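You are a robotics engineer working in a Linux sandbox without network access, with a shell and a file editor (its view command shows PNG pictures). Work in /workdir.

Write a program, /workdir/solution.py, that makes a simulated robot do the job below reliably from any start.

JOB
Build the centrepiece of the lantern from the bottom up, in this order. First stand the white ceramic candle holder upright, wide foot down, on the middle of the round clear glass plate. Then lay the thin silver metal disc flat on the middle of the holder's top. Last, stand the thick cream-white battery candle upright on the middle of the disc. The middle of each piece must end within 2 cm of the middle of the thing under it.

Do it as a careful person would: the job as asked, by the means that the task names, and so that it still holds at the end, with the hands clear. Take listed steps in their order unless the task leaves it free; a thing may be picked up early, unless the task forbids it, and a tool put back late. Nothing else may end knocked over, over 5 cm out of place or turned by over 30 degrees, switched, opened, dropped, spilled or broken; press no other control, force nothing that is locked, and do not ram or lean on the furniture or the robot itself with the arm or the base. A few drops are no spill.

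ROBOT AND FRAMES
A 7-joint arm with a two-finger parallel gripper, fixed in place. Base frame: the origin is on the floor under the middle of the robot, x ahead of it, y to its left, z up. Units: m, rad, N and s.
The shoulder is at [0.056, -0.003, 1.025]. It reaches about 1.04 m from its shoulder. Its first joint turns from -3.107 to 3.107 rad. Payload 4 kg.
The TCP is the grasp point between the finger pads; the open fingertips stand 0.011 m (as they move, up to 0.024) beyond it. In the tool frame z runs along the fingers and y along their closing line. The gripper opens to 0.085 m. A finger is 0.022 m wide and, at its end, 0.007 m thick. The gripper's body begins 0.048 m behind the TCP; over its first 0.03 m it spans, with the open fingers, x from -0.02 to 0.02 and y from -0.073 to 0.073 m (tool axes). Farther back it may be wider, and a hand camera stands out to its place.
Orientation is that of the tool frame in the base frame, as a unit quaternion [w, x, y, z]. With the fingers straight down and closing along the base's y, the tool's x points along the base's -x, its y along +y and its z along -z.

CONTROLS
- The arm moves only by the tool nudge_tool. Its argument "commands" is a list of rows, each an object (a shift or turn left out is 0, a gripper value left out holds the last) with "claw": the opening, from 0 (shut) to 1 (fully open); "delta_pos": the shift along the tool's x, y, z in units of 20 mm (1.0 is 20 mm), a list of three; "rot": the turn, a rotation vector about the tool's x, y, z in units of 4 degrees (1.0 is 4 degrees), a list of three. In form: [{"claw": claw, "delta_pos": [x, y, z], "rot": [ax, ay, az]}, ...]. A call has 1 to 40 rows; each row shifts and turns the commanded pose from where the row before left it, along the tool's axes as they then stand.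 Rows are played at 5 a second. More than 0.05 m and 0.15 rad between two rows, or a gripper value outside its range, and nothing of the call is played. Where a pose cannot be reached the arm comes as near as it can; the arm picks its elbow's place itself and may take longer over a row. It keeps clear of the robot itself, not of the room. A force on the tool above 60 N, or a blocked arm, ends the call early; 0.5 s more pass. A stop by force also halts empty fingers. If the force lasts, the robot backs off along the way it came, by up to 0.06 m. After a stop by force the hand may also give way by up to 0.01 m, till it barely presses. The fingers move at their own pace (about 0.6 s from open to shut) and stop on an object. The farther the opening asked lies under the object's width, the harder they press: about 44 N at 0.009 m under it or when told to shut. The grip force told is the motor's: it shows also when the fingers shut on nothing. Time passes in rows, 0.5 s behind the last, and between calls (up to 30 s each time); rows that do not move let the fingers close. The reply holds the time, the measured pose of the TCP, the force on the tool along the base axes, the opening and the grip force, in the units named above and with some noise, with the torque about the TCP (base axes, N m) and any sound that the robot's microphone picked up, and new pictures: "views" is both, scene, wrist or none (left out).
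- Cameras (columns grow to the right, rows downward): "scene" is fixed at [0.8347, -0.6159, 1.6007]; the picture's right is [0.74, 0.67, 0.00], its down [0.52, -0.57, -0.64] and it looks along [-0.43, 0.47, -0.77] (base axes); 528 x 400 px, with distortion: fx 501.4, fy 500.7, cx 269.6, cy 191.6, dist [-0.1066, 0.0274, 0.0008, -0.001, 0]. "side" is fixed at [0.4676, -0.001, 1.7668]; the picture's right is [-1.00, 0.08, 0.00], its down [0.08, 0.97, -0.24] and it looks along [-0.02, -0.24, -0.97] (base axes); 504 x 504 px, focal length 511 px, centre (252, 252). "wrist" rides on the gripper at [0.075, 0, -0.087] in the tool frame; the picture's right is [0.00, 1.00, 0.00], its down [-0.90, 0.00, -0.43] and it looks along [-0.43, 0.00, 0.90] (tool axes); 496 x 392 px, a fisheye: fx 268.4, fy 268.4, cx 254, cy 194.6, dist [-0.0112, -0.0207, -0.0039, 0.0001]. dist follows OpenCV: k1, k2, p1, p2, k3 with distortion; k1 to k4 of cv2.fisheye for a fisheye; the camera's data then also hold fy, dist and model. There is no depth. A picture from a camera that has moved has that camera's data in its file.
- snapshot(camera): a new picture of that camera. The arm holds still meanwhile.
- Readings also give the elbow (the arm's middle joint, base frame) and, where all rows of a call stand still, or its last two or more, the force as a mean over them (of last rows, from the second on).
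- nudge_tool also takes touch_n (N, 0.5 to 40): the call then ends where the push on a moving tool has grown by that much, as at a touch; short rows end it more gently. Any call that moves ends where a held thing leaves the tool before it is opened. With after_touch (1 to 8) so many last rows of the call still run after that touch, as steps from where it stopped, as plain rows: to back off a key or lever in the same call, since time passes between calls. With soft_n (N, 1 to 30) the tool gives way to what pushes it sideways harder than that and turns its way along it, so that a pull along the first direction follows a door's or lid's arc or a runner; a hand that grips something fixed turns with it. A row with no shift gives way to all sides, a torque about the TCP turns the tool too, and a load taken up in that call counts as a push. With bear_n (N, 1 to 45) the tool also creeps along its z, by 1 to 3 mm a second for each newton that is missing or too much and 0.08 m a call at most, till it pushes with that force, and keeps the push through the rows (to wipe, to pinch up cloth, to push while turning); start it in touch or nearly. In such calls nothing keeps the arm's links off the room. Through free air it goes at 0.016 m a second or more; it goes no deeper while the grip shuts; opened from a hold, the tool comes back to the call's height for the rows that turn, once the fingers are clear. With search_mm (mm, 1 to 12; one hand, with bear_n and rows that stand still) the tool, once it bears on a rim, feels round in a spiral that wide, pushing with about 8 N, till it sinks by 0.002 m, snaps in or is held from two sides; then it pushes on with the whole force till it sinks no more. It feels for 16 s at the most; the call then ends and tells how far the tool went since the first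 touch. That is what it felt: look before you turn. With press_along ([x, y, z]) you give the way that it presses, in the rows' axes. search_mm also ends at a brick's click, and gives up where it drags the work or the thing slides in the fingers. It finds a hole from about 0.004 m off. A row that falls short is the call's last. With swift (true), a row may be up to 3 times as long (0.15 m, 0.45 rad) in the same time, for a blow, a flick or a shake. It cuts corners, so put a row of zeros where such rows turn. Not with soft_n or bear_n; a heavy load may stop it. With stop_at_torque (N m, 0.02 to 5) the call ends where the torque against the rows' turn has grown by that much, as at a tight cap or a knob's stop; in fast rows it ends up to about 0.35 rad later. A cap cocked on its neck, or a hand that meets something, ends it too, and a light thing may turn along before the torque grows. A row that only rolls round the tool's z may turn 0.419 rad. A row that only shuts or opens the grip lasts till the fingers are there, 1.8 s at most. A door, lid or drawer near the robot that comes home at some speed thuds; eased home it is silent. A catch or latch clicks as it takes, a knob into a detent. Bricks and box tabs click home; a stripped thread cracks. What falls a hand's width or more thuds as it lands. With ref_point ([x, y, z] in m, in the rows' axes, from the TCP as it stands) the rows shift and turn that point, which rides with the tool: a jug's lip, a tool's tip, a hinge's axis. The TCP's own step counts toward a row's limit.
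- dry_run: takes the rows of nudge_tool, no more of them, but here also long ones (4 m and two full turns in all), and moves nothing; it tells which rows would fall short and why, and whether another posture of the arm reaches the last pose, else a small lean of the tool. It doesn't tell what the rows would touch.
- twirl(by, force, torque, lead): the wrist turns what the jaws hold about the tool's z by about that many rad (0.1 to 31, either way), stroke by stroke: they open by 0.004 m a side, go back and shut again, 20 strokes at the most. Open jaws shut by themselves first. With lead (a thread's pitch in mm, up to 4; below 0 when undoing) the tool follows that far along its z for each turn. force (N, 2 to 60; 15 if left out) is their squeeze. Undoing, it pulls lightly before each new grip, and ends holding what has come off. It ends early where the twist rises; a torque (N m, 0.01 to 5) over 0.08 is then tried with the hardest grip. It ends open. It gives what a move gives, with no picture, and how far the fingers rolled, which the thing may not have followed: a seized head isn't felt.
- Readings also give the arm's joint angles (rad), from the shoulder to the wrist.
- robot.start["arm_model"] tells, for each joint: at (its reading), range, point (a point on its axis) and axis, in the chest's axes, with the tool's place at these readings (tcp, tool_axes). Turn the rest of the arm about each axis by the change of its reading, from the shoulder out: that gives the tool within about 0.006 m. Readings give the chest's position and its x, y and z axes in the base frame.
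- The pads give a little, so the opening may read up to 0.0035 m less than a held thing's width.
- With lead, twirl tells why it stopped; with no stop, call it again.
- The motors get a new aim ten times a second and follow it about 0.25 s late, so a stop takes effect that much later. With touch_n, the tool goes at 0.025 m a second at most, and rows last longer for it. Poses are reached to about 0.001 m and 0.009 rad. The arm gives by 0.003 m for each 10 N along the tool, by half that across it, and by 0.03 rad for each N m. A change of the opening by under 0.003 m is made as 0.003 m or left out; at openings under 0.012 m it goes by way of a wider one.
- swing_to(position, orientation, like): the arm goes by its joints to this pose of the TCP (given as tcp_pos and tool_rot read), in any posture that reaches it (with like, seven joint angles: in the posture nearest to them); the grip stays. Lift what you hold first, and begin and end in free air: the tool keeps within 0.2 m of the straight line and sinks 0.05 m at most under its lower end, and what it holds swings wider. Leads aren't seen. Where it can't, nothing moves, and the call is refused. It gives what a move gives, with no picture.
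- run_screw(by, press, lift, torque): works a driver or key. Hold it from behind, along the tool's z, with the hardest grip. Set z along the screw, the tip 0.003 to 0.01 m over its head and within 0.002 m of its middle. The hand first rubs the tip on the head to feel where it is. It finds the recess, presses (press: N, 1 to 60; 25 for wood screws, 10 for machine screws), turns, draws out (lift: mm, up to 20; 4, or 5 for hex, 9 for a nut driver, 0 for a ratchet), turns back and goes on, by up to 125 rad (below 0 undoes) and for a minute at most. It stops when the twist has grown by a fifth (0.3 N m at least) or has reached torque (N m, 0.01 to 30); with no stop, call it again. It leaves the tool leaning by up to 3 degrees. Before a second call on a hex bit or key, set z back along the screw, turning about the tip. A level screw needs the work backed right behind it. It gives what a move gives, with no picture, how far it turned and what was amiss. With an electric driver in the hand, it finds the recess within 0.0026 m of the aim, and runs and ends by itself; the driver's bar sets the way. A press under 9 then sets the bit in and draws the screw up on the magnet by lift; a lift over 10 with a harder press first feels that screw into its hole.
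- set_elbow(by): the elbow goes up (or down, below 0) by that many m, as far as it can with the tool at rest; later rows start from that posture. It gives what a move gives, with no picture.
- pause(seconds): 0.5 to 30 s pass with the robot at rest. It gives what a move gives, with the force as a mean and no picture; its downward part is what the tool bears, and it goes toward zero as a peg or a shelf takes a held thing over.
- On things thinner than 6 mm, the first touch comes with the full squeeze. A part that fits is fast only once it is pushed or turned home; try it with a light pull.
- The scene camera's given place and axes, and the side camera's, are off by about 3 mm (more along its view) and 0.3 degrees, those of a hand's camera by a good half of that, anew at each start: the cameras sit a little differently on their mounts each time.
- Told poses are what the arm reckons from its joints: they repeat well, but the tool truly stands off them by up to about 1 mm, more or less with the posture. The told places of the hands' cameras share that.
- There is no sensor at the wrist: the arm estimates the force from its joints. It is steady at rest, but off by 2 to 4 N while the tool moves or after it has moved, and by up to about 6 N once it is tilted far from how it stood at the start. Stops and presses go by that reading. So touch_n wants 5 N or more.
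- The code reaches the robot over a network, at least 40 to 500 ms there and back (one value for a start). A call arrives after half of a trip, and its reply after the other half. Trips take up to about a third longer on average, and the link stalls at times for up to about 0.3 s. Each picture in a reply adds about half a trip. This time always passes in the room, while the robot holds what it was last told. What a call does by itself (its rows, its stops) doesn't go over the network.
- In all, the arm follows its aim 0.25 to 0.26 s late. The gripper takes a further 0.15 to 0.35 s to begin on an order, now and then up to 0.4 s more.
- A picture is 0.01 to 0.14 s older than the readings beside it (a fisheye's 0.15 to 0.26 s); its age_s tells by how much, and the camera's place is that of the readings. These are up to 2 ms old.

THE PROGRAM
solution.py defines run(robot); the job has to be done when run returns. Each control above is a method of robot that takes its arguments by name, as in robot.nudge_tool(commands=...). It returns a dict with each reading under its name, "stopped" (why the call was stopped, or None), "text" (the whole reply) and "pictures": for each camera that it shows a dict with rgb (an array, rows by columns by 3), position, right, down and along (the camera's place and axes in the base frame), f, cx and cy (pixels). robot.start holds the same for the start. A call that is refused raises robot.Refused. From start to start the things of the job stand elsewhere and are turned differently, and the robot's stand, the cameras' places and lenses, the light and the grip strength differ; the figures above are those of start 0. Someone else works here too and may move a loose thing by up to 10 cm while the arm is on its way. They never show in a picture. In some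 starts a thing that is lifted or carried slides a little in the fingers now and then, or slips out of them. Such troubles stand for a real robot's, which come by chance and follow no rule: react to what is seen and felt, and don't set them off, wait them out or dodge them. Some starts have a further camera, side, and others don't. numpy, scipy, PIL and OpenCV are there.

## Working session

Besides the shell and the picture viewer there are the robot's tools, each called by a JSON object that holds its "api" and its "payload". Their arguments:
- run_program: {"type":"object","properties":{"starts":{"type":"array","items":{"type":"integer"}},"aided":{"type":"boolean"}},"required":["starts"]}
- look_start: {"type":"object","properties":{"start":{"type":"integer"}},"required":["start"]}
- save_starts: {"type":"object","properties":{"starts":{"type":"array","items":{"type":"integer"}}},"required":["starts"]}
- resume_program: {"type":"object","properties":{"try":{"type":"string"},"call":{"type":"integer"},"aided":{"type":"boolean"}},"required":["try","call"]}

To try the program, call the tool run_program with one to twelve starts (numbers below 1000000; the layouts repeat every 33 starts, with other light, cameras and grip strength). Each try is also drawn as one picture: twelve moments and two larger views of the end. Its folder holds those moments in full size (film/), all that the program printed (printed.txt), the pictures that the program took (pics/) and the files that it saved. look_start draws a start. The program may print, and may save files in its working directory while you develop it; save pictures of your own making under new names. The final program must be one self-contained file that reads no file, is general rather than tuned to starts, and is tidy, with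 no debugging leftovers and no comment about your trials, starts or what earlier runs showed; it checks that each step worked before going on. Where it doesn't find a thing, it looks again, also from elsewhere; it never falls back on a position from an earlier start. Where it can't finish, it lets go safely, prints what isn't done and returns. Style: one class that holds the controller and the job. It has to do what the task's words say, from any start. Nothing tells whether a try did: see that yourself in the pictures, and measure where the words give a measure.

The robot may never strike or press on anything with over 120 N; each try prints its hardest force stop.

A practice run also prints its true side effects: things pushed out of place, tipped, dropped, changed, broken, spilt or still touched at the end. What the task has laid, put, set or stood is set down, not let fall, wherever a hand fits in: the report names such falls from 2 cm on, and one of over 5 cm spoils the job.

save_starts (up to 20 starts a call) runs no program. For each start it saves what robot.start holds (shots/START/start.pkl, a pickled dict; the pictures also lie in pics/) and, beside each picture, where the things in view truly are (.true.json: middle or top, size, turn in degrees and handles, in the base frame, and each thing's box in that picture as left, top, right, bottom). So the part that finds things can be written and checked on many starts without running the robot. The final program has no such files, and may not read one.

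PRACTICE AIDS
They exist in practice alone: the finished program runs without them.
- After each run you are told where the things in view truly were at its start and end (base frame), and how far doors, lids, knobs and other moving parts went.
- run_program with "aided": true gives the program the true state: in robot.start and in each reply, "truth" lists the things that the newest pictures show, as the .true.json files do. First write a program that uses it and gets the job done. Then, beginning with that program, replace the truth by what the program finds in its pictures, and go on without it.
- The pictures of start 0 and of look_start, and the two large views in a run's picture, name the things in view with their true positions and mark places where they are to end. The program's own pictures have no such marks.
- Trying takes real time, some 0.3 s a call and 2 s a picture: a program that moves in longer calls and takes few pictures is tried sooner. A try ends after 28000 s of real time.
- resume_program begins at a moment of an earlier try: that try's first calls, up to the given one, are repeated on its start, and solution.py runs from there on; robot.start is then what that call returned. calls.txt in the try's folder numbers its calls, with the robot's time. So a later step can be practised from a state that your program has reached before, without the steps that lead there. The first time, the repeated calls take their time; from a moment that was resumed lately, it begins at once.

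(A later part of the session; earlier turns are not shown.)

View /workdir/v/a.png

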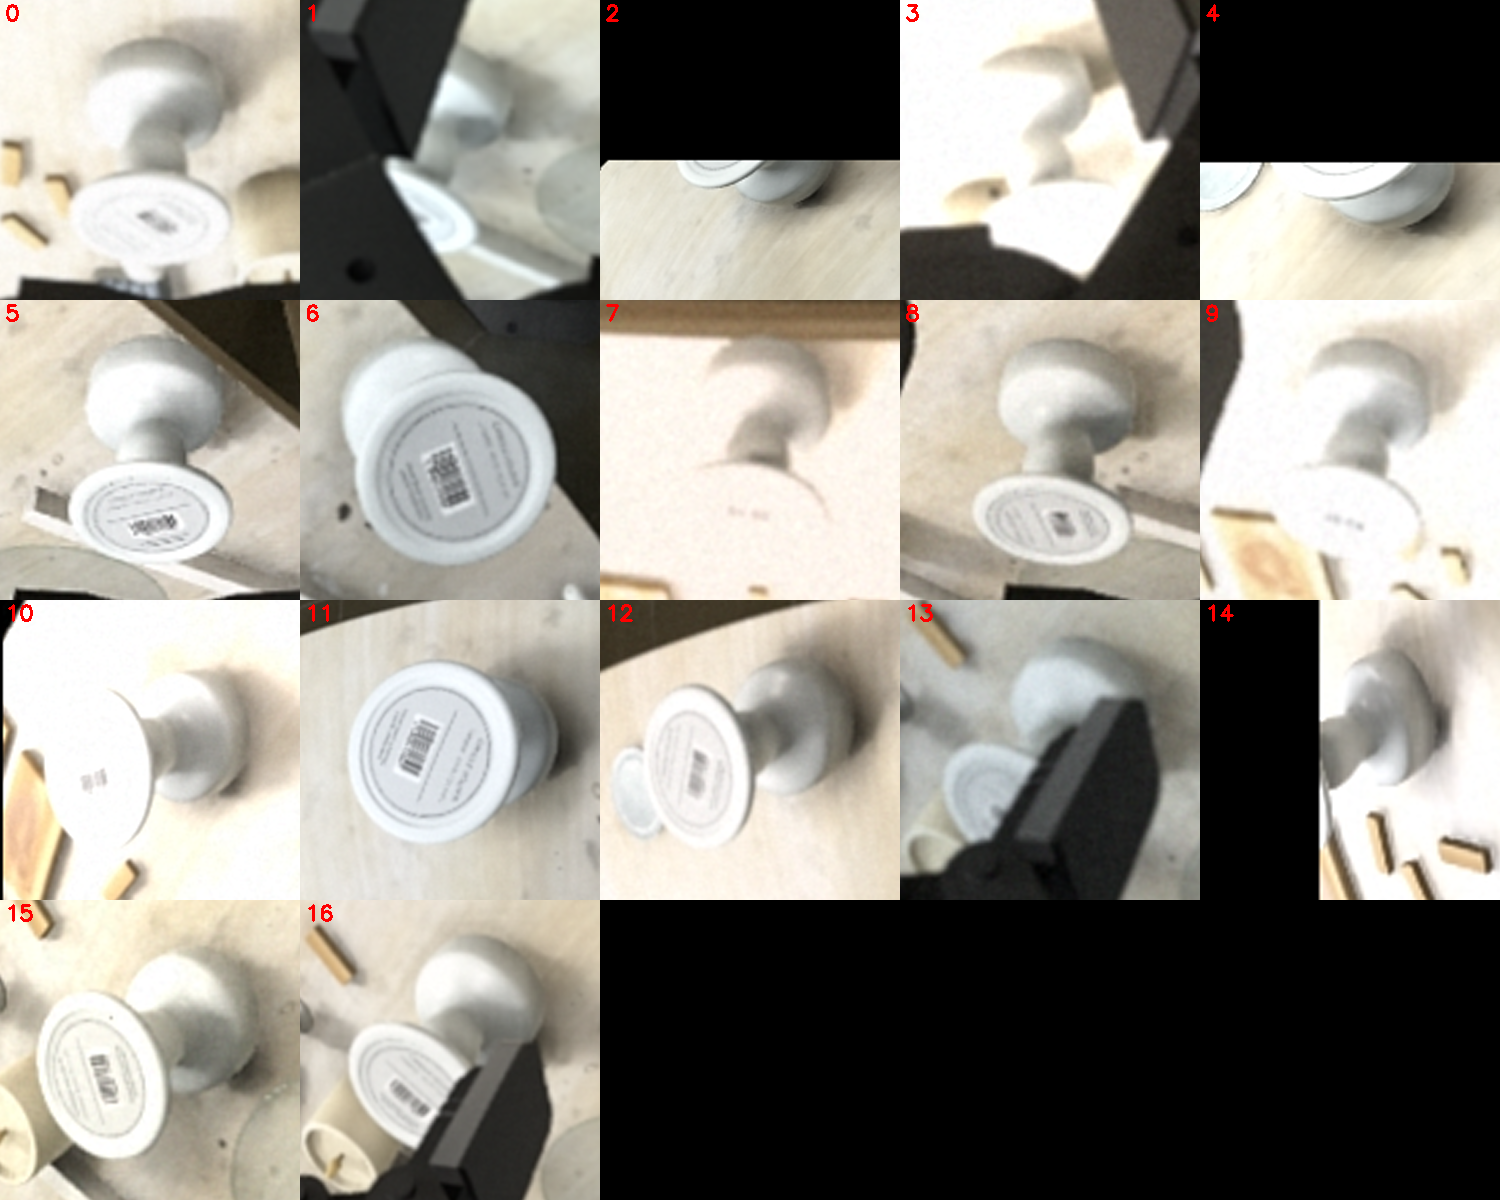

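View /workdir/v/b.png

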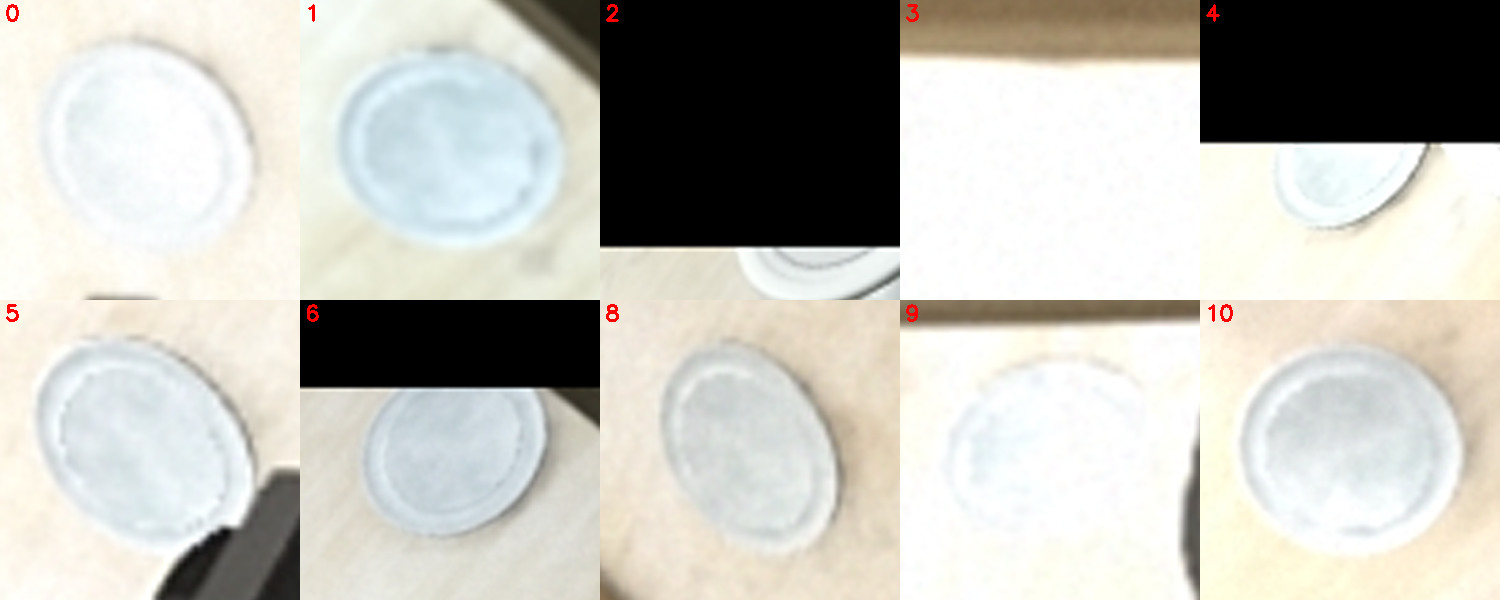

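View /workdir/v/c.png

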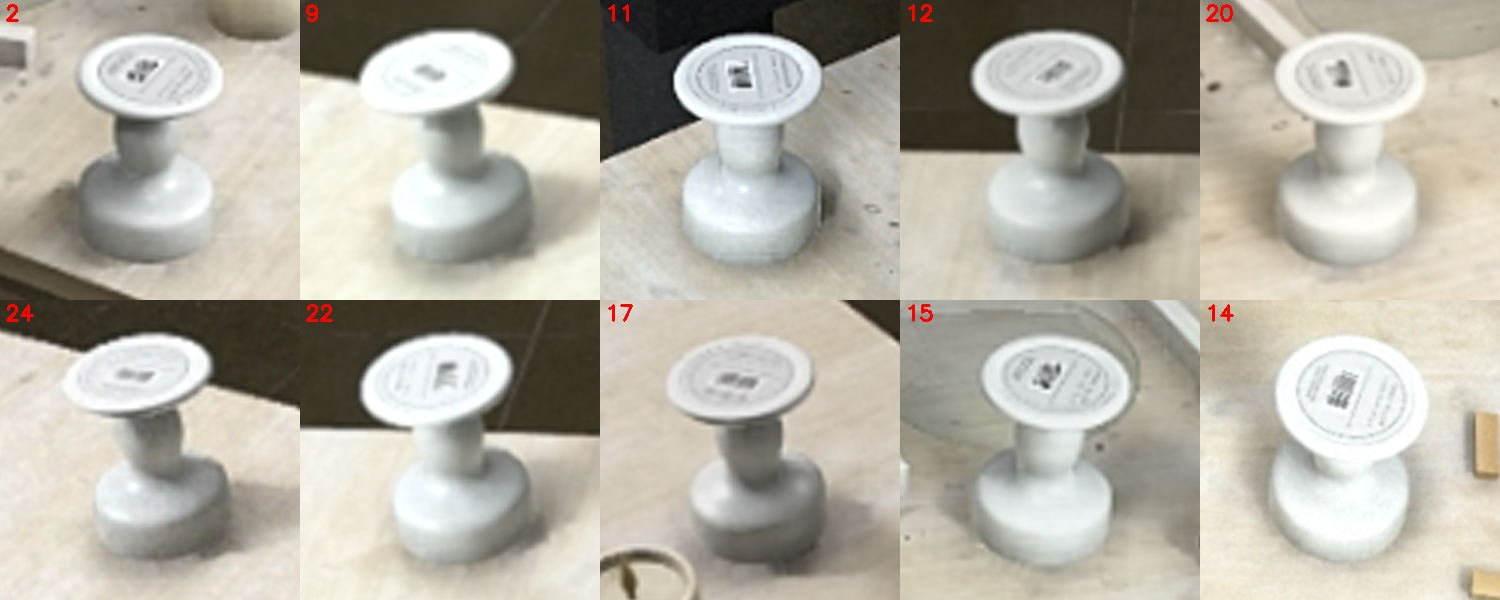

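```bash
cd /workdir; cat > lib0.py <<'E'
import numpy as np, cv2, pickle, time
from scipy.spatial.transform import Rotation as Rot

def q2R(q): return Rot.from_quat([q[1],q[2],q[3],q[0]]).as_matrix()
def R2q(R):
    q=Rot.from_matrix(R).as_quat(); return [float(q[3]),float(q[0]),float(q[1]),float(q[2])]
def tool(az,dip):
    """az: heading, dip: angle of fingers below horizontal. camera on top / on the heading side when dip=90"""
    h=np.array([np.cos(az),np.sin(az),0]); u=np.array([0,0,1.])
    z=h*np.cos(dip)-u*np.sin(dip); x=h*np.sin(dip)+u*np.cos(dip)
    return np.column_stack([x,np.cross(z,x),z])
class B:
    def __init__(s,robot):
        s.r=robot; s.st=robot.start; s.claw=1.0; s.shots=[]; s.truth={}
        s.take(robot.start)
    def take(s,rep):
        if 'tcp_pos' in rep: s.st=rep
        for t in rep.get('truth') or []:
            if isinstance(t,dict) and 'name' in t: s.truth[t['name']+('_top' if 'top' in t else '')]=t
        return rep
    @property
    def p(s): return np.array(s.st['tcp_pos'])
    @property
    def R(s): return q2R(s.st['tool_rot'])
    def rows(s,way,step=0.03,turn=0.1):
        p,R=s.p,s.R; out=[]
        for p1,R1 in way:
            p1=np.array(p1,float)
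            if R1 is None: R1=R
            rv=Rot.from_matrix(R.T@R1).as_rotvec()
            n=int(max(1,np.ceil(np.linalg.norm(p1-p)/step),np.ceil(np.linalg.norm(rv)/turn)))
            d=(p1-p)/n; dR=Rot.from_rotvec(rv/n).as_matrix()
            for k in range(n):
                out.append({'claw':s.claw,'delta_pos':(R.T@d/0.02).tolist(),'rot':(rv/n/np.radians(4)).tolist()})
                R=R@dR
            p=p1
        return out
    def go(s,p,R=None,step=0.03,turn=0.1,**kw):
        rows=s.rows([(p,R)],step,turn)
        for k in range(0,len(rows),40):
            rep=s.take(s.r.nudge_tool(commands=rows[k:k+40],**kw))
            if rep['stopped']: print('stopped',rep['stopped']); break
        e=s.p-np.array(p)
        print('go',np.round(p,4),'err mm',np.round(e*1000,1),'rot err',None if R is None else np.round(Rot.from_matrix(R.T@s.R).as_rotvec(),4),'F',rep['force'],'w',rep['width'],'q',rep['joint angles'],'t',rep['clock'])
        return rep
    def grip(s,c,n=1):
        s.claw=c
        rep=s.take(s.r.nudge_tool(commands=[{'claw':c}]*n))
        print('grip',c,rep['width'],rep['finger_force'],rep['force'],rep['stopped'])
        return rep
    def snap(s,cam='wrist',tag=''):
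        rep=s.take(s.r.snapshot(camera=cam))
        pic=rep['pictures'][cam]
        s.shots.append(dict(tag=tag,cam=cam,pic=pic,p=s.p,R=s.R,width=s.st['width'],truth=dict(s.truth)))
        return pic
    def save(s): pickle.dump(s.shots,open('shots.pkl','wb'))
E
cat > e1.py <<'E'
def run(robot):
    b=B(robot)
    print(robot.start['truth'])
    H=np.array(b.truth['candle holder']['centre']); D=np.array(b.truth['metal disc']['centre']); C=np.array(b.truth['battery candle']['centre']); P=np.array(b.truth['round glass plate_top']['top'])
    down=tool(np.pi,np.pi/2)
    b.go([0.55,-0.25,1.15],down); b.snap(tag='survey')
    print(b.st['text'])
    b.go([P[0]+0.0,P[1],1.0],down); b.snap(tag='plate')
    b.go([C[0],C[1],0.93],down); b.snap(tag='candle')
    b.go([H[0],H[1],0.93],down); b.snap(tag='holder')
    b.go([D[0],D[1],0.95],down);
    b.go([D[0],D[1],0.85],down); b.snap(tag='disc')
    b.go([D[0],D[1],0.78],down); b.snap(tag='disc')
    b.go([D[0],D[1],1.0],down)
    az=np.radians(20)
    R=tool(az,np.radians(20))
    pre=np.array([H[0],H[1],0.83])-R[:,2]*0.08
    print(robot.dry_run(commands=b.rows([(pre+[0,0,0.15],R)],1,3))['text'])
    rep=b.take(robot.swing_to(position=(pre+[0,0,0.15]).tolist(),orientation=R2q(R))); print(rep['text'])
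    b.go(pre,R); b.snap(tag='hside'); b.snap('scene'); b.snap('side')
    R=tool(az,np.radians(0))
    b.go(pre+[-0.02,0,-0.02],R); b.snap(tag='hside')
    b.save()
E
cat lib0.py e1.py > solution.py
```

```text
(no output)
```

{"api": "run_program", "payload": {"starts": [0], "aided": true}}

```text
start 0: the program ran to its end; ended at 38 s after 22 calls; force stops 0; side effects: none; picture: runs/003_start0/film.png
truly, at the start (base frame, m): candle holder middle [0.566, -0.347, 0.818], turned -29.0 degrees; round glass plate top [0.651, -0.03, 0.764], turned 0.0 degrees; metal disc middle [0.413, -0.478, 0.762], turned -120.0 degrees; battery candle middle [0.691, -0.254, 0.811], turned -77.0 degrees; metal disc top [0.413, -0.478, 0.763], turned -120.0 degrees; small wooden block middle [0.655, -0.355, 0.765], turned 80.0 degrees; small wooden block middle [0.65, -0.46, 0.765], turned -12.0 degrees; adhesive tube cap middle [0.387, 0.047, 0.779], turned -9.0 degrees
truly, at the end (base frame, m): candle holder middle [0.566, -0.347, 0.818], turned -29.0 degrees; round glass plate top [0.651, -0.03, 0.764], turned 0.0 degrees; metal disc middle [0.413, -0.478, 0.762], turned -120.0 degrees; battery candle middle [0.691, -0.254, 0.811], turned -77.0 degrees; metal disc top [0.413, -0.478, 0.763], turned -120.0 degrees; small wooden block middle [0.655, -0.355, 0.765], turned 80.0 degrees; small wooden block middle [0.65, -0.46, 0.765], turned -12.0 degrees; small wooden block middle [0.688, -0.425, 0.765], turned 8.0 degrees; wooden finial middle [0.74, -0.36, 0.785], turned 0.0 degrees; small wooden block middle [0.745, -0.465, 0.765], turned 30.0 degrees; wooden plaque middle [0.7, -0.58, 0.767], turned 0.0 degrees; round glass plate middle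 [0.651, -0.03, 0.762], turned 0.0 degrees; spare glue stick middle [0.865, -0.356, 0.77], turned 93.0 degrees; glue stick tray middle [0.865, -0.375, 0.768], turned 4.0 degrees; spare glue stick middle [0.866, -0.369, 0.77], turned 94.0 degrees; spare glue stick middle [0.866, -0.382, 0.77], turned 94.0 degrees
truly, parts that move: glue gun trigger turns from 0 (shut) to 20 (open) degrees: -0 at the start, -0 to -0 on the way, -0 at the end; battery candle button slides from 0 (shut) to 3 (open) mm: -0 at the start, -0 to -0 on the way, -0 at the end
.8
clock: 2.8
tcp_pos: [0.5504, -0.2487, 1.1491]
tool_rot: [0.0, 0.0, 1.0, 0.0]
force: [0.4, -0.5, -0.4]
ft_torque: [0.0, 0.23, 0.04]
width: 0.0853
finger_force: 0.0
joint angles: [-0.469, 0.635, 0.007, 0.627, -0.003, 1.878, -2.669]
elbow: [0.281, -0.1179, 1.3628]
joints allow a turn about the tool's z of: [0.349, -6.109]
chest position: [-0.0, 0.0001, 1.0248]
chest axes: [[1.0, 0.0, 0.0], [0.0, 1.0, 0.0], [0.0, 0.0, 1.0]]
go [ 0.651 -0.03   1.   ] err mm [ 0.2 -0.9  0.4] rot err [ 0.002 -0.     0.002] F [2.8, -2.5, 0.2] w 0.0853 q [-0.023, 0.724, 0.073, 0.942, -0.045, 1.477, -3.061] t 5.8
go [ 0.691 -0.254  0.93 ] err mm [ 0.6 -0.3 -0.1] rot err [-0.002 -0.002 -0.   ] F [2.2, -1.5, 0.7] w 0.0853 q [-0.361, 1.054, 0.112, 0.492, -0.098, 1.597, -2.728] t 8.6
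go [ 0.566 -0.347  0.93 ] err mm [0.  1.5 0.9] rot err [-0.002 -0.004 -0.   ] F [0.2, -2.7, 0.3] w 0.0853 q [-0.567, 0.815, 0.086, 0.991, -0.066, 1.337, -2.501] t 10.8
go [ 0.413 -0.478  0.95 ] err mm [ 0.3 -0.9  1.2] rot err [ 0.006  0.002 -0.002] F [2.2, 0.0, -0.6] w 0.0853 q [-0.894, 0.752, 0.091, 1.047, -0.059, 1.342, -2.166] t 13.3
go [ 0.413 -0.478  0.85 ] err mm [ 0.3  0.  -0.8] rot err [-0.006  0.004 -0.002] F [0.7, -1.8, 0.4] w 0.0853 q [-0.902, 0.85, 0.072, 1.194, -0.061, 1.107, -2.162] t 14.9
go [ 0.413 -0.478  0.78 ] err mm [-0.2 -0.3  0.9] rot err [-0.002 -0.    -0.   ] F [1.0, -0.3, 1.2] w 0.0853 q [-0.897, 0.937, 0.08, 1.255, -0.08, 0.953, -2.149] t 16.6
go [ 0.413 -0.478  1.   ] err mm [-0.6  1.1  0.4] rot err [ 0.004 -0.004 -0.   ] F [1.1, -2.2, 0.7] w 0.0853 q [-0.897, 0.721, 0.094, 0.948, -0.063, 1.47, -2.168] t 19.2
would fall short: row 1 (row 1: joint 6, 7 at its end (1 is at the shoulder); short by 0.093 m and 1.99 rad; another posture of the arm reaches the last pose)
clock: 33.1
tcp_pos: [0.4956, -0.3724, 1.0078]
tool_rot: [-0.101, 0.806, 0.143, 0.565]
force: [0.2, 0.1, 1.0]
ft_torque: [-0.22, 0.34, -0.09]
width: 0.0853
finger_force: 0.0
joint angles: [-1.452, 0.764, -0.342, 1.63, -1.147, 1.155, 2.271]
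elbow: [0.0879, -0.2882, 1.3301]
chest position: [-0.0, 0.0001, 1.0248]
chest axes: [[1.0, 0.0, 0.0], [0.0, 1.0, 0.0], [0.0, 0.0, 1.0]]
go [ 0.4954 -0.3727  0.8574] err mm [-0.4 -0.4 -0.5] rot err [-0.0009  0.003   0.002 ] F [2.4, 1.8, 1.1] w 0.0853 q [-1.452, 1.066, -0.337, 1.649, -1.201, 1.033, 2.587] t 35.1
go [ 0.4754 -0.3727  0.8374] err mm [-0.7 -1.2  0.7] rot err [-0.0037 -0.0054 -0.0062] F [0.8, 1.1, 1.3] w 0.0853 q [-1.578, 1.358, -0.417, 1.55, -1.197, 1.255, 2.78] t 37.6
```

```bash
cd /workdir; ls runs/003_start0 runs/003_start0/pics; cat runs/003_start0/calls.txt | cut -c1-200 | head -8; cat > sv.py <<'E'
import pickle,sys,cv2,numpy as np
sh=pickle.load(open(sys.argv[1]+'/shots.pkl','rb'))
ids=[int(a) for a in sys.argv[3:]] or range(len(sh))
ims=[]
for i in ids:
    im=sh[i]['pic']['rgb'][:,:,::-1].copy()
    im=cv2.resize(im,(496,392))
    cv2.putText(im,f"{i} {sh[i]['tag']}",(5,20),0,0.6,(0,0,255),2)
    ims.append(im)
n=3
while len(ims)%n: ims.append(ims[0]*0)
cv2.imwrite(sys.argv[2],np.vstack([np.hstack(ims[k:k+n]) for k in range(0,len(ims),n)]))
E
python3 sv.py runs/003_start0 v/a.png 0 1 2 3 4 5 6 7 9
```

```text
runs/003_start0:
calls.txt
film
film.png
pics
printed.txt
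shots.pkl
solution.py

runs/003_start0/pics:
000_scene.json
000_scene.png
000_side.json
000_side.png
000_wrist.json
000_wrist.png
002_wrist.json
002_wrist.png
005_wrist.json
005_wrist.png
007_wrist.json
007_wrist.png
009_wrist.json
009_wrist.png
013_wrist.json
013_wrist.png
016_wrist.json
016_wrist.png
022_wrist.json
022_wrist.png
023_scene.json
023_scene.png
024_side.json
024_side.png
026_wrist.json
026_wrist.png
1 2.8 s nudge_tool
2 3.0 s snapshot
3 5.8 s nudge_tool
4 6.1 s snapshot
5 8.6 s nudge_tool
6 8.8 s snapshot
7 10.8 s nudge_tool
8 11.0 s snapshot
```

View /workdir/v/a.png

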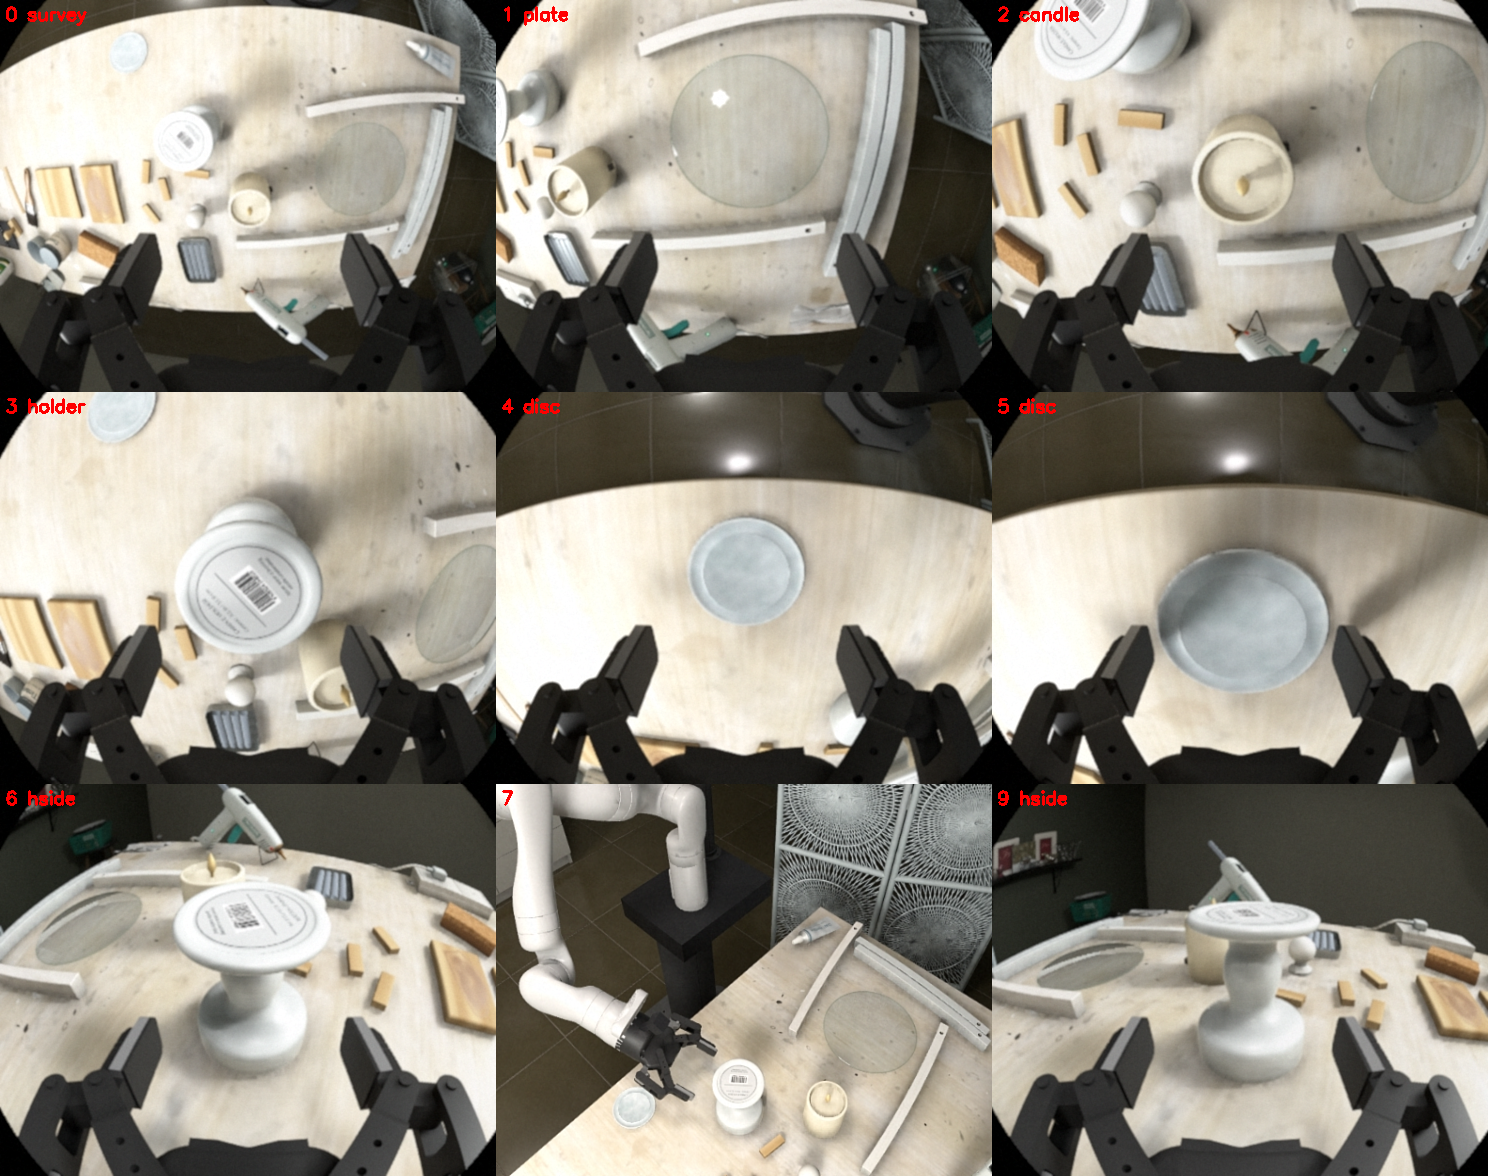

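```bash
cd /workdir; cat > geo.py <<'E'
import numpy as np, cv2
def project(pic,P):
    P=np.asarray(P,float); d=P-pic['position']
    x=d@pic['right']; y=d@pic['down']; z=d@pic['along']
    k=pic.get('dist'); fy=pic.get('fy',pic['f'])
    if pic.get('model')=='fisheye':
        r=np.hypot(x,y)+1e-12; t=np.arctan2(r,z); t2=t*t
        td=t*(1+t2*(k[0]+t2*(k[1]+t2*(k[2]+t2*k[3]))))
        u,v=x*td/r,y*td/r
    else:
        u,v=x/z,y/z
        if k is not None:
            r2=u*u+v*v; g=1+r2*(k[0]+r2*(k[1]+r2*k[4]))
            u,v=u*g+2*k[2]*u*v+k[3]*(r2+2*u*u), v*g+k[2]*(r2+2*v*v)+2*k[3]*u*v
    return np.stack([pic['f']*u+pic['cx'],fy*v+pic['cy']],-1)
def plane(pic,o,a,b,half,res):
    g=np.arange(-half,half+1e-9,res)
    P=o+g[None,:,None]*a+g[:,None,None]*b
    uv=project(pic,P).astype(np.float32)
    return cv2.remap(pic['rgb'][:,:,::-1],uv[...,0],uv[...,1],cv2.INTER_CUBIC)
def grid(im,half,res,step=0.01):
    im=im.copy()
    n=int(round(half/step))
    for k in range(-n,n+1):
        c=int(round((k*step+half)/res))
        if 0<=c<im.shape[0]:
            im[c,::4]=(0,0,255) if k%5==0 else (255,0,0); im[::4,c]=(0,0,255) if k%5==0 else (255,0,0)
    return im
E
cat > m1.py <<'E'
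import pickle
from geo import *
sh=pickle.load(open('runs/003_start0/shots.pkl','rb'))
X,Y,Z=np.eye(3)
H=np.array([0.566,-0.347,0.76])
ims=[]
h,r=0.07,0.0003
pic=sh[9]['pic']; v=H-pic['position']; v[2]=0; v/=np.linalg.norm(v); a=np.cross(v,Z)
ims.append(grid(plane(pic,H+0.06*Z,a,-Z,h,r),h,r))
ims.append(grid(plane(sh[3]['pic'],H+0.116*Z,Y,X,h,r),h,r))
C=np.array([0.691,-0.254,0.76])
ims.append(grid(plane(sh[2]['pic'],C+0.08*Z,Y,X,h,r),h,r))
ims.append(grid(plane(sh[5]['pic'],np.array([.413,-.478,.763]),Y,X,h,r),h,r))
pic=sh[1]['pic']; v=C-pic['position']; v[2]=0; v/=np.linalg.norm(v); a=np.cross(v,Z)
ims.append(grid(plane(pic,C+0.06*Z,a,-Z,h,r),h,r))
ims.append(grid(plane(sh[1]['pic'],np.array([.651,-.03,.764]),Y,X,2*h,2*r),2*h,2*r))
cv2.imwrite('v/a.png',np.vstack([np.hstack(ims[:3]),np.hstack(ims[3:])]))
E
python3 m1.py
```

```text
(no output)
```

View /workdir/v/a.png

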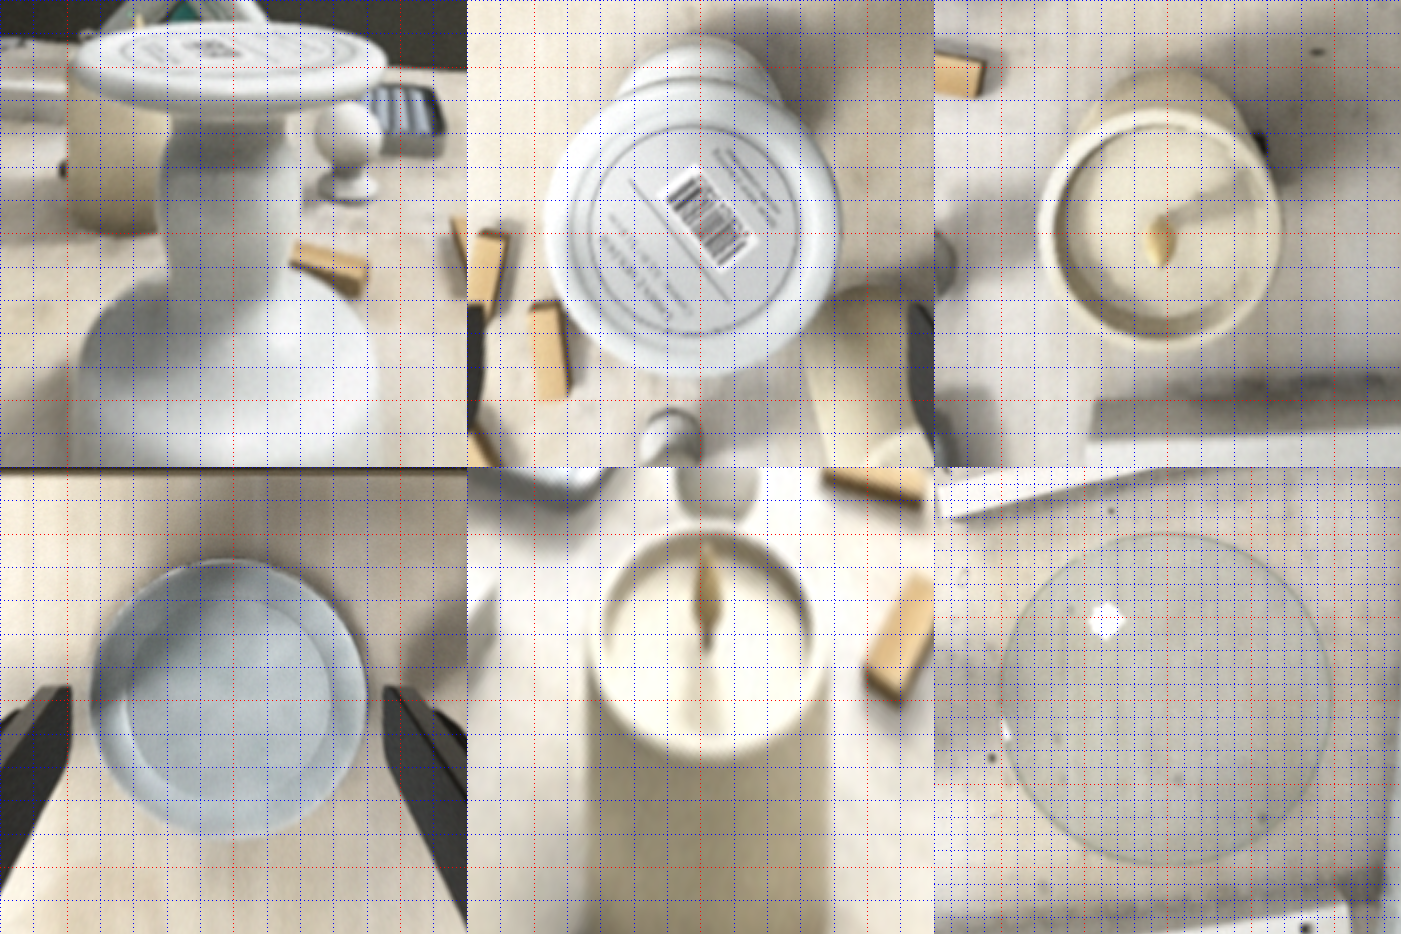

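```bash
cd /workdir; cat > e2.py <<'E'
def run(robot):
    b=B(robot)
    D=np.array(b.truth['metal disc']['centre'])
    down=tool(np.pi,np.pi/2)
    def raw(rows,**kw):
        rep=b.take(robot.nudge_tool(commands=rows,**kw)); print(len(rows),rows[0],kw,'->',rep['tcp_pos'],rep['tool_rot'],rep['force'],rep['ft_torque'],rep['width'],rep['stopped'],rep['clock']); return rep
    b.go([D[0]-0.03,D[1],0.90],down)
    b.go([D[0]-0.03,D[1],0.785],down)
    for k in range(2): raw([{'claw':1}])
    for k in range(4): raw([{'delta_pos':[0,0.025,0]}])
    for k in range(4): raw([{'delta_pos':[0,-0.025,0]}])
    rep=raw([{'delta_pos':[0,0,0.05]}]*25,touch_n=5); print(rep['text'])
    for k in range(2): raw([{'claw':1}]*2)
    b.snap(tag='touch')
    for k in range(4): raw([{'delta_pos':[0,0,-0.025]}])
    raw([{'delta_pos':[-0.25,0,0]}]*6)
    b.snap(tag='slid')
    for k in range(3): raw([{'delta_pos':[0,0,0.025]}])
    rep=b.grip(0.0); print(rep['text'])
    b.snap(tag='grip')
    rep=raw([{'delta_pos':[0,0,-0.25]}]*6); print(rep['text'])
    b.snap(tag='lift'); b.snap('scene')
    rep=raw([{'delta_pos':[0,0,-1]}]*4); print(rep['text'])
    b.snap(tag='lift'); b.snap('scene')
    print(b.truth['metal disc'])
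    b.save()
E
cat lib0.py e2.py > solution.py
```

```text
(no output)
```

{"api": "run_program", "payload": {"starts": [0], "aided": true}}

```text
start 0: the program ran to its end; ended at 35 s after 33 calls; force stops 0; side effects: none; picture: runs/004_start0/film.png
truly, at the start (base frame, m): candle holder middle [0.566, -0.347, 0.818], turned -29.0 degrees; round glass plate top [0.651, -0.03, 0.764], turned 0.0 degrees; metal disc middle [0.413, -0.478, 0.762], turned -120.0 degrees; battery candle middle [0.691, -0.254, 0.811], turned -77.0 degrees; metal disc top [0.413, -0.478, 0.763], turned -120.0 degrees; small wooden block middle [0.655, -0.355, 0.765], turned 80.0 degrees; small wooden block middle [0.65, -0.46, 0.765], turned -12.0 degrees; adhesive tube cap middle [0.387, 0.047, 0.779], turned -9.0 degrees
truly, at the end (base frame, m): candle holder middle [0.566, -0.347, 0.818], turned -29.0 degrees; round glass plate top [0.651, -0.03, 0.764], turned 0.0 degrees; metal disc middle [0.413, -0.481, 0.762], turned -123.0 degrees; battery candle middle [0.691, -0.254, 0.811], turned -77.0 degrees; metal disc top [0.413, -0.481, 0.763], turned -123.0 degrees; small wooden block middle [0.65, -0.46, 0.765], turned -12.0 degrees; small wooden block middle [0.655, -0.355, 0.765], turned 80.0 degrees; small wooden block middle [0.688, -0.425, 0.765], turned 8.0 degrees; wooden plaque middle [0.7, -0.58, 0.767], turned 0.0 degrees; small wooden block middle [0.745, -0.465, 0.765], turned 30.0 degrees; wooden finial middle [0.74, -0.36, 0.785], turned 0.0 degrees; square base board middle [0.695, -0.72, 0.766], turned 0.0 degrees
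lta_pos': [-0.25, 0, 0]} {} -> [0.4139, -0.4783, 0.7728] [0.0, 0.001, 1.0, -0.001] [1.2, -0.5, 1.0] [-0.05, 0.08, 0.24] 0.0853 None 25.3
1 {'delta_pos': [0, 0, 0.025]} {} -> [0.4138, -0.4781, 0.772] [0.0, 0.001, 1.0, 0.0] [0.8, -1.4, 0.9] [0.1, 0.04, 0.15] 0.0853 None 26.6
1 {'delta_pos': [0, 0, 0.025]} {} -> [0.4138, -0.4781, 0.772] [0.0, 0.001, 1.0, 0.0] [0.8, -1.4, 0.8] [0.12, 0.01, 0.13] 0.0853 None 27.5
1 {'delta_pos': [0, 0, 0.025]} {} -> [0.4136, -0.4781, 0.771] [0.0, 0.001, 1.0, 0.0] [0.7, -0.7, 1.5] [-0.01, 0.13, 0.14] 0.0853 None 28.4
grip 0.0 0.083 43.5 [1.2, 0.3, 3.5] None
clock: 30.2
tcp_pos: [0.4141, -0.4784, 0.7726]
tool_rot: [0.001, 0.0, 1.0, 0.0]
force: [1.2, 0.3, 3.5]
mean force: [1.2, -0.17, 2.83]
ft_torque: [0.01, 0.17, 0.18]
width: 0.083
finger_force: 43.5
joint angles: [-0.899, 0.949, 0.077, 1.262, -0.079, 0.932, -2.154]
elbow: [0.269, -0.2709, 1.2689]
joints allow a turn about the tool's z of: [1.396, -5.934]
chest position: [-0.0, 0.0001, 1.0248]
chest axes: [[1.0, 0.0, 0.0], [0.0, 1.0, 0.0], [0.0, 0.0, 1.0]]
6 {'delta_pos': [0, 0, -0.25]} {} -> [0.4137, -0.4785, 0.7932] [0.001, 0.001, 1.0, -0.002] [1.6, 0.2, 0.1] [-0.02, 0.29, 0.07] 0.0653 stopped in row 5: the held thing left the tool; the commanded pose is now the measured one 32.1
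clock: 32.1
tcp_pos: [0.4137, -0.4785, 0.7932]
tool_rot: [0.001, 0.001, 1.0, -0.002]
force: [1.6, 0.2, 0.1]
ft_torque: [-0.02, 0.29, 0.07]
width: 0.0653
finger_force: 2.6
joint angles: [-0.895, 0.918, 0.082, 1.255, -0.08, 0.969, -2.152]
elbow: [0.2652, -0.2641, 1.2802]
joints allow a turn about the tool's z of: [1.396, -5.934]
chest position: [-0.0, 0.0001, 1.0248]
chest axes: [[1.0, 0.0, 0.0], [0.0, 1.0, 0.0], [0.0, 0.0, 1.0]]
stopped in row 5: the held thing left the tool; the commanded pose is now the measured one
4 {'delta_pos': [0, 0, -1]} {} -> [0.4137, -0.478, 0.873] [0.001, 0.0, 1.0, -0.002] [0.6, -2.4, -0.8] [0.3, 0.15, 0.1] 0.0 None 34.2
clock: 34.2
tcp_pos: [0.4137, -0.478, 0.873]
tool_rot: [0.001, 0.0, 1.0, -0.002]
force: [0.6, -2.4, -0.8]
ft_torque: [0.3, 0.15, 0.1]
width: 0.0
finger_force: 35.7
joint angles: [-0.885, 0.817, 0.105, 1.183, -0.084, 1.141, -2.15]
elbow: [0.25, -0.241, 1.3117]
joints allow a turn about the tool's z of: [1.396, -5.934]
chest position: [-0.0, 0.0001, 1.0248]
chest axes: [[1.0, 0.0, 0.0], [0.0, 1.0, 0.0], [0.0, 0.0, 1.0]]
{'name': 'metal disc', 'centre': [0.413, -0.481, 0.762], 'size': [0.083, 0.083, 0.003], 'yaw': -123.0, 'tilt': 0, 'foot_top_z': [0.76, 0.763]}
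```

```bash
cd /workdir; head -42 runs/004_start0/printed.txt | cut -c1-260; python3 sv.py runs/004_start0 v/a.png 0 1 2
```

```text
go [ 0.383 -0.478  0.9  ] err mm [ 0.  -0.3  0.1] rot err [-0.002  0.002 -0.   ] F [-0.1, -1.4, 0.1] w 0.0853 q [-0.944, 0.752, 0.068, 1.216, -0.051, 1.176, -2.128] t 2.1
go [ 0.383 -0.478  0.785] err mm [ 0.3 -0.8  0.1] rot err [ 0. -0. -0.] F [0.3, -0.4, 1.4] w 0.0853 q [-0.934, 0.897, 0.084, 1.333, -0.084, 0.913, -2.105] t 3.6
1 {'claw': 1} {} -> [0.3833, -0.4785, 0.7853] [0.0, 0.001, 1.0, -0.001] [0.4, -0.2, 1.4] [-0.01, 0.04, 0.06] 0.0853 None 4.5
1 {'claw': 1} {} -> [0.3833, -0.4785, 0.7852] [0.0, 0.001, 1.0, 0.0] [0.4, -0.4, 1.3] [0.03, 0.05, 0.06] 0.0853 None 5.4
1 {'delta_pos': [0, 0.025, 0]} {} -> [0.384, -0.4778, 0.7849] [0.0, 0.001, 1.0, 0.0] [0.4, -1.4, 1.6] [0.15, 0.1, 0.0] 0.0853 None 6.3
1 {'delta_pos': [0, 0.025, 0]} {} -> [0.3833, -0.4771, 0.7852] [0.0, 0.001, 1.0, -0.001] [1.2, -2.7, 0.0] [0.34, 0.19, 0.09] 0.0853 None 7.2
1 {'delta_pos': [0, 0.025, 0]} {} -> [0.3833, -0.4771, 0.7852] [0.0, 0.001, 1.0, 0.0] [1.1, -2.6, -0.1] [0.33, 0.17, 0.09] 0.0853 None 8.2
1 {'delta_pos': [0, 0.025, 0]} {} -> [0.3841, -0.4763, 0.7851] [0.0, 0.001, 1.0, 0.0] [0.4, -1.9, -1.0] [0.28, 0.02, 0.11] 0.0853 None 9.1
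1 {'delta_pos': [0, -0.025, 0]} {} -> [0.3841, -0.4764, 0.7852] [0.0, 0.001, 1.0, 0.0] [0.4, -1.9, -0.8] [0.3, 0.03, 0.11] 0.0853 None 10.0
1 {'delta_pos': [0, -0.025, 0]} {} -> [0.3833, -0.4771, 0.7852] [0.0, 0.001, 1.0, 0.0] [1.5, -1.7, -0.6] [0.31, 0.24, 0.11] 0.0853 None 10.9
1 {'delta_pos': [0, -0.025, 0]} {} -> [0.3833, -0.4771, 0.7851] [0.0, 0.001, 1.0, 0.0] [1.6, -1.9, -0.8] [0.34, 0.26, 0.12] 0.0853 None 11.8
1 {'delta_pos': [0, -0.025, 0]} {} -> [0.3843, -0.4779, 0.7853] [0.0, 0.001, 1.0, 0.0] [1.0, -0.4, -0.1] [0.04, 0.12, 0.13] 0.0853 None 12.7
25 {'delta_pos': [0, 0, 0.05]} {'touch_n': 5} -> [0.3836, -0.4779, 0.771] [0.0, 0.001, 1.0, 0.0] [1.5, -1.9, 1.2] [0.25, 0.2, 0.03] 0.0853 stopped in row 19: the force on the tool changed by as much as was asked; the commanded pose now lies on the row's line, 
clock: 17.3
tcp_pos: [0.3836, -0.4779, 0.771]
tool_rot: [0.0, 0.001, 1.0, 0.0]
force: [1.5, -1.9, 1.2]
ft_torque: [0.25, 0.2, 0.03]
width: 0.0853
finger_force: 0.1
joint angles: [-0.942, 0.918, 0.065, 1.344, -0.066, 0.881, -2.117]
elbow: [0.252, -0.2738, 1.2801]
joints allow a turn about the tool's z of: [1.571, -5.934]
chest position: [-0.0, 0.0001, 1.0248]
chest axes: [[1.0, 0.0, 0.0], [0.0, 1.0, 0.0], [0.0, 0.0, 1.0]]
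stopped in row 19: the force on the tool changed by as much as was asked; the commanded pose now lies on the row's line, as far along as the tool got
2 {'claw': 1} {} -> [0.3836, -0.4779, 0.771] [0.0, 0.001, 1.0, 0.0] [1.8, -2.0, 1.2] [0.27, 0.21, 0.03] 0.0853 None 18.4
2 {'claw': 1} {} -> [0.3836, -0.478, 0.771] [0.0, 0.001, 1.0, 0.0] [1.6, -2.0, 1.0] [0.27, 0.19, 0.02] 0.0853 None 19.5
1 {'delta_pos': [0, 0, -0.025]} {} -> [0.3836, -0.478, 0.771] [0.0, 0.001, 1.0, 0.0] [1.7, -2.2, 1.1] [0.29, 0.19, 0.02] 0.0853 None 20.7
1 {'delta_pos': [0, 0, -0.025]} {} -> [0.3837, -0.4779, 0.7719] [0.0, 0.001, 1.0, 0.0] [2.6, -1.1, 0.5] [0.19, 0.45, 0.08] 0.0853 None 21.6
1 {'delta_pos': [0, 0, -0.025]} {} -> [0.3837, -0.4779, 0.7719] [0.0, 0.001, 1.0, 0.0] [2.7, -1.2, 0.2] [0.21, 0.46, 0.07] 0.0853 None 22.5
1 {'delta_pos': [0, 0, -0.025]} {} -> [0.3836, -0.4779, 0.773] [0.0, 0.001, 1.0, 0.0] [0.7, -1.2, 0.7] [0.17, 0.21, 0.1] 0.0853 None 23.4
6 {'delta_pos': [-0.25, 0, 0]} {} -> [0.4139, -0.4783, 0.7728] [0.0, 0.001, 1.0, -0.001] [1.2, -0.5, 1.0] [-0.05, 0.08, 0.24] 0.0853 None 25.3
1 {'delta_pos': [0, 0, 0.025]} {} -> [0.4138, -0.4781, 0.772] [0.0, 0.001, 1.0, 0.0] [0.8, -1.4, 0.9] [0.1, 0.04, 0.15] 0.0853 None 26.6
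1 {'delta_pos': [0, 0, 0.025]} {} -> [0.4138, -0.4781, 0.772] [0.0, 0.001, 1.0, 0.0] [0.8, -1.4, 0.8] [0.12, 0.01, 0.13] 0.0853 None 27.5
1 {'delta_pos': [0, 0, 0.025]} {} -> [0.4136, -0.4781, 0.771] [0.0, 0.001, 1.0, 0.0] [0.7, -0.7, 1.5] [-0.01, 0.13, 0.14] 0.0853 None 28.4
grip 0.0 0.083 43.5 [1.2, 0.3, 3.5] None
clock: 30.2
tcp_pos: [0.4141, -0.4784, 0.7726]
tool_rot: [0.001, 0.0, 1.0, 0.0]
force: [1.2, 0.3, 3.5]
mean force: [1.2, -0.17, 2.83]
```

View /workdir/v/a.png

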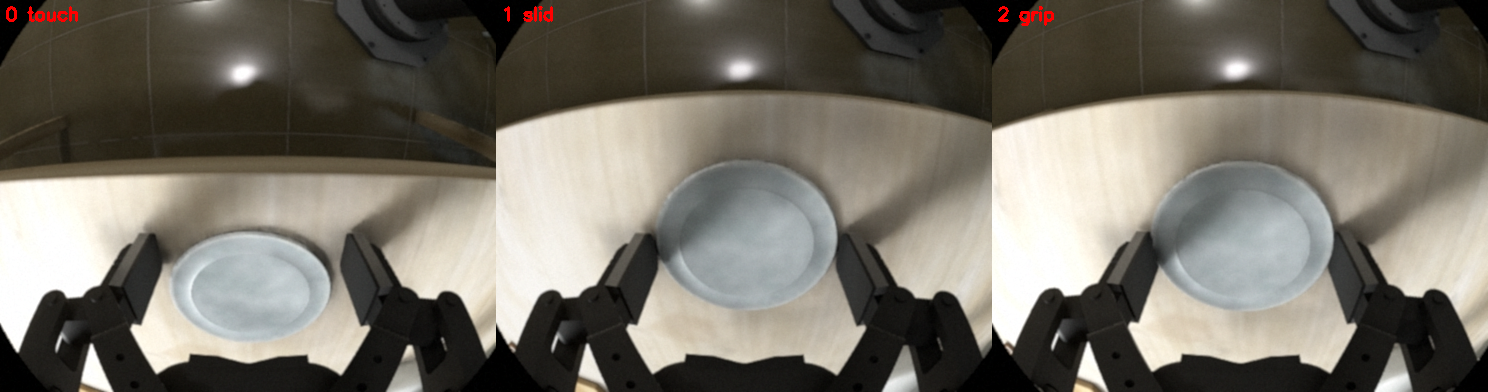

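```bash
cd /workdir; cat > e3.py <<'E'
def run(robot):
    b=B(robot)
    down=tool(np.pi,np.pi/2)
    def raw(rows,**kw):
        rep=b.take(robot.nudge_tool(commands=rows,**kw)); print('  ',len(rows),rows[0],kw,'->',rep['tcp_pos'],rep['force'],rep['width'],rep['finger_force'],(rep['stopped'] or '')[:50],rep['clock']); return rep
    D=np.array(b.truth['metal disc']['centre'])
    b.go([D[0]-0.03,D[1],0.90],down)
    for claw,press in [(0.94,0.0),(0.94,0.002),(0.90,0.002),(0.0,0.002),(0.0,0.0)]:
        print('TRY',claw,press)
        b.grip(1.0)
        b.snap(); b.shots.pop()
        D=np.array(b.truth['metal disc']['centre'])
        b.go([D[0]-0.03,D[1],0.78],down)
        raw([{'delta_pos':[0,0,0.05]}]*25,touch_n=5)
        raw([{'delta_pos':[-0.25,0,-0.008]}]*6)
        raw([{'delta_pos':[0,0,0.05+press/0.02]}])
        b.grip(claw)
        b.snap(tag=f'grip {claw} {press}')
        for dz,n in [(0.1,3),(0.15,3),(0.25,3),(0.5,3)]:
            rep=raw([{'delta_pos':[0,0,-dz]}]*n)
            b.snap(tag='lift'); print('     ',b.truth['metal disc'])
            if dz!=0.15: b.shots.pop()
            if rep['width']<0.081: break
        else:
            raw([{'delta_pos':[0,0,0.5]}]*5)
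            raw([{'delta_pos':[0,0,0.05]}]*25,touch_n=5)
        b.grip(1.0)
        b.go(b.p+[0,0,0.03],down)
    b.save()
E
cat lib0.py e3.py > solution.py
```

```text
(no output)
```

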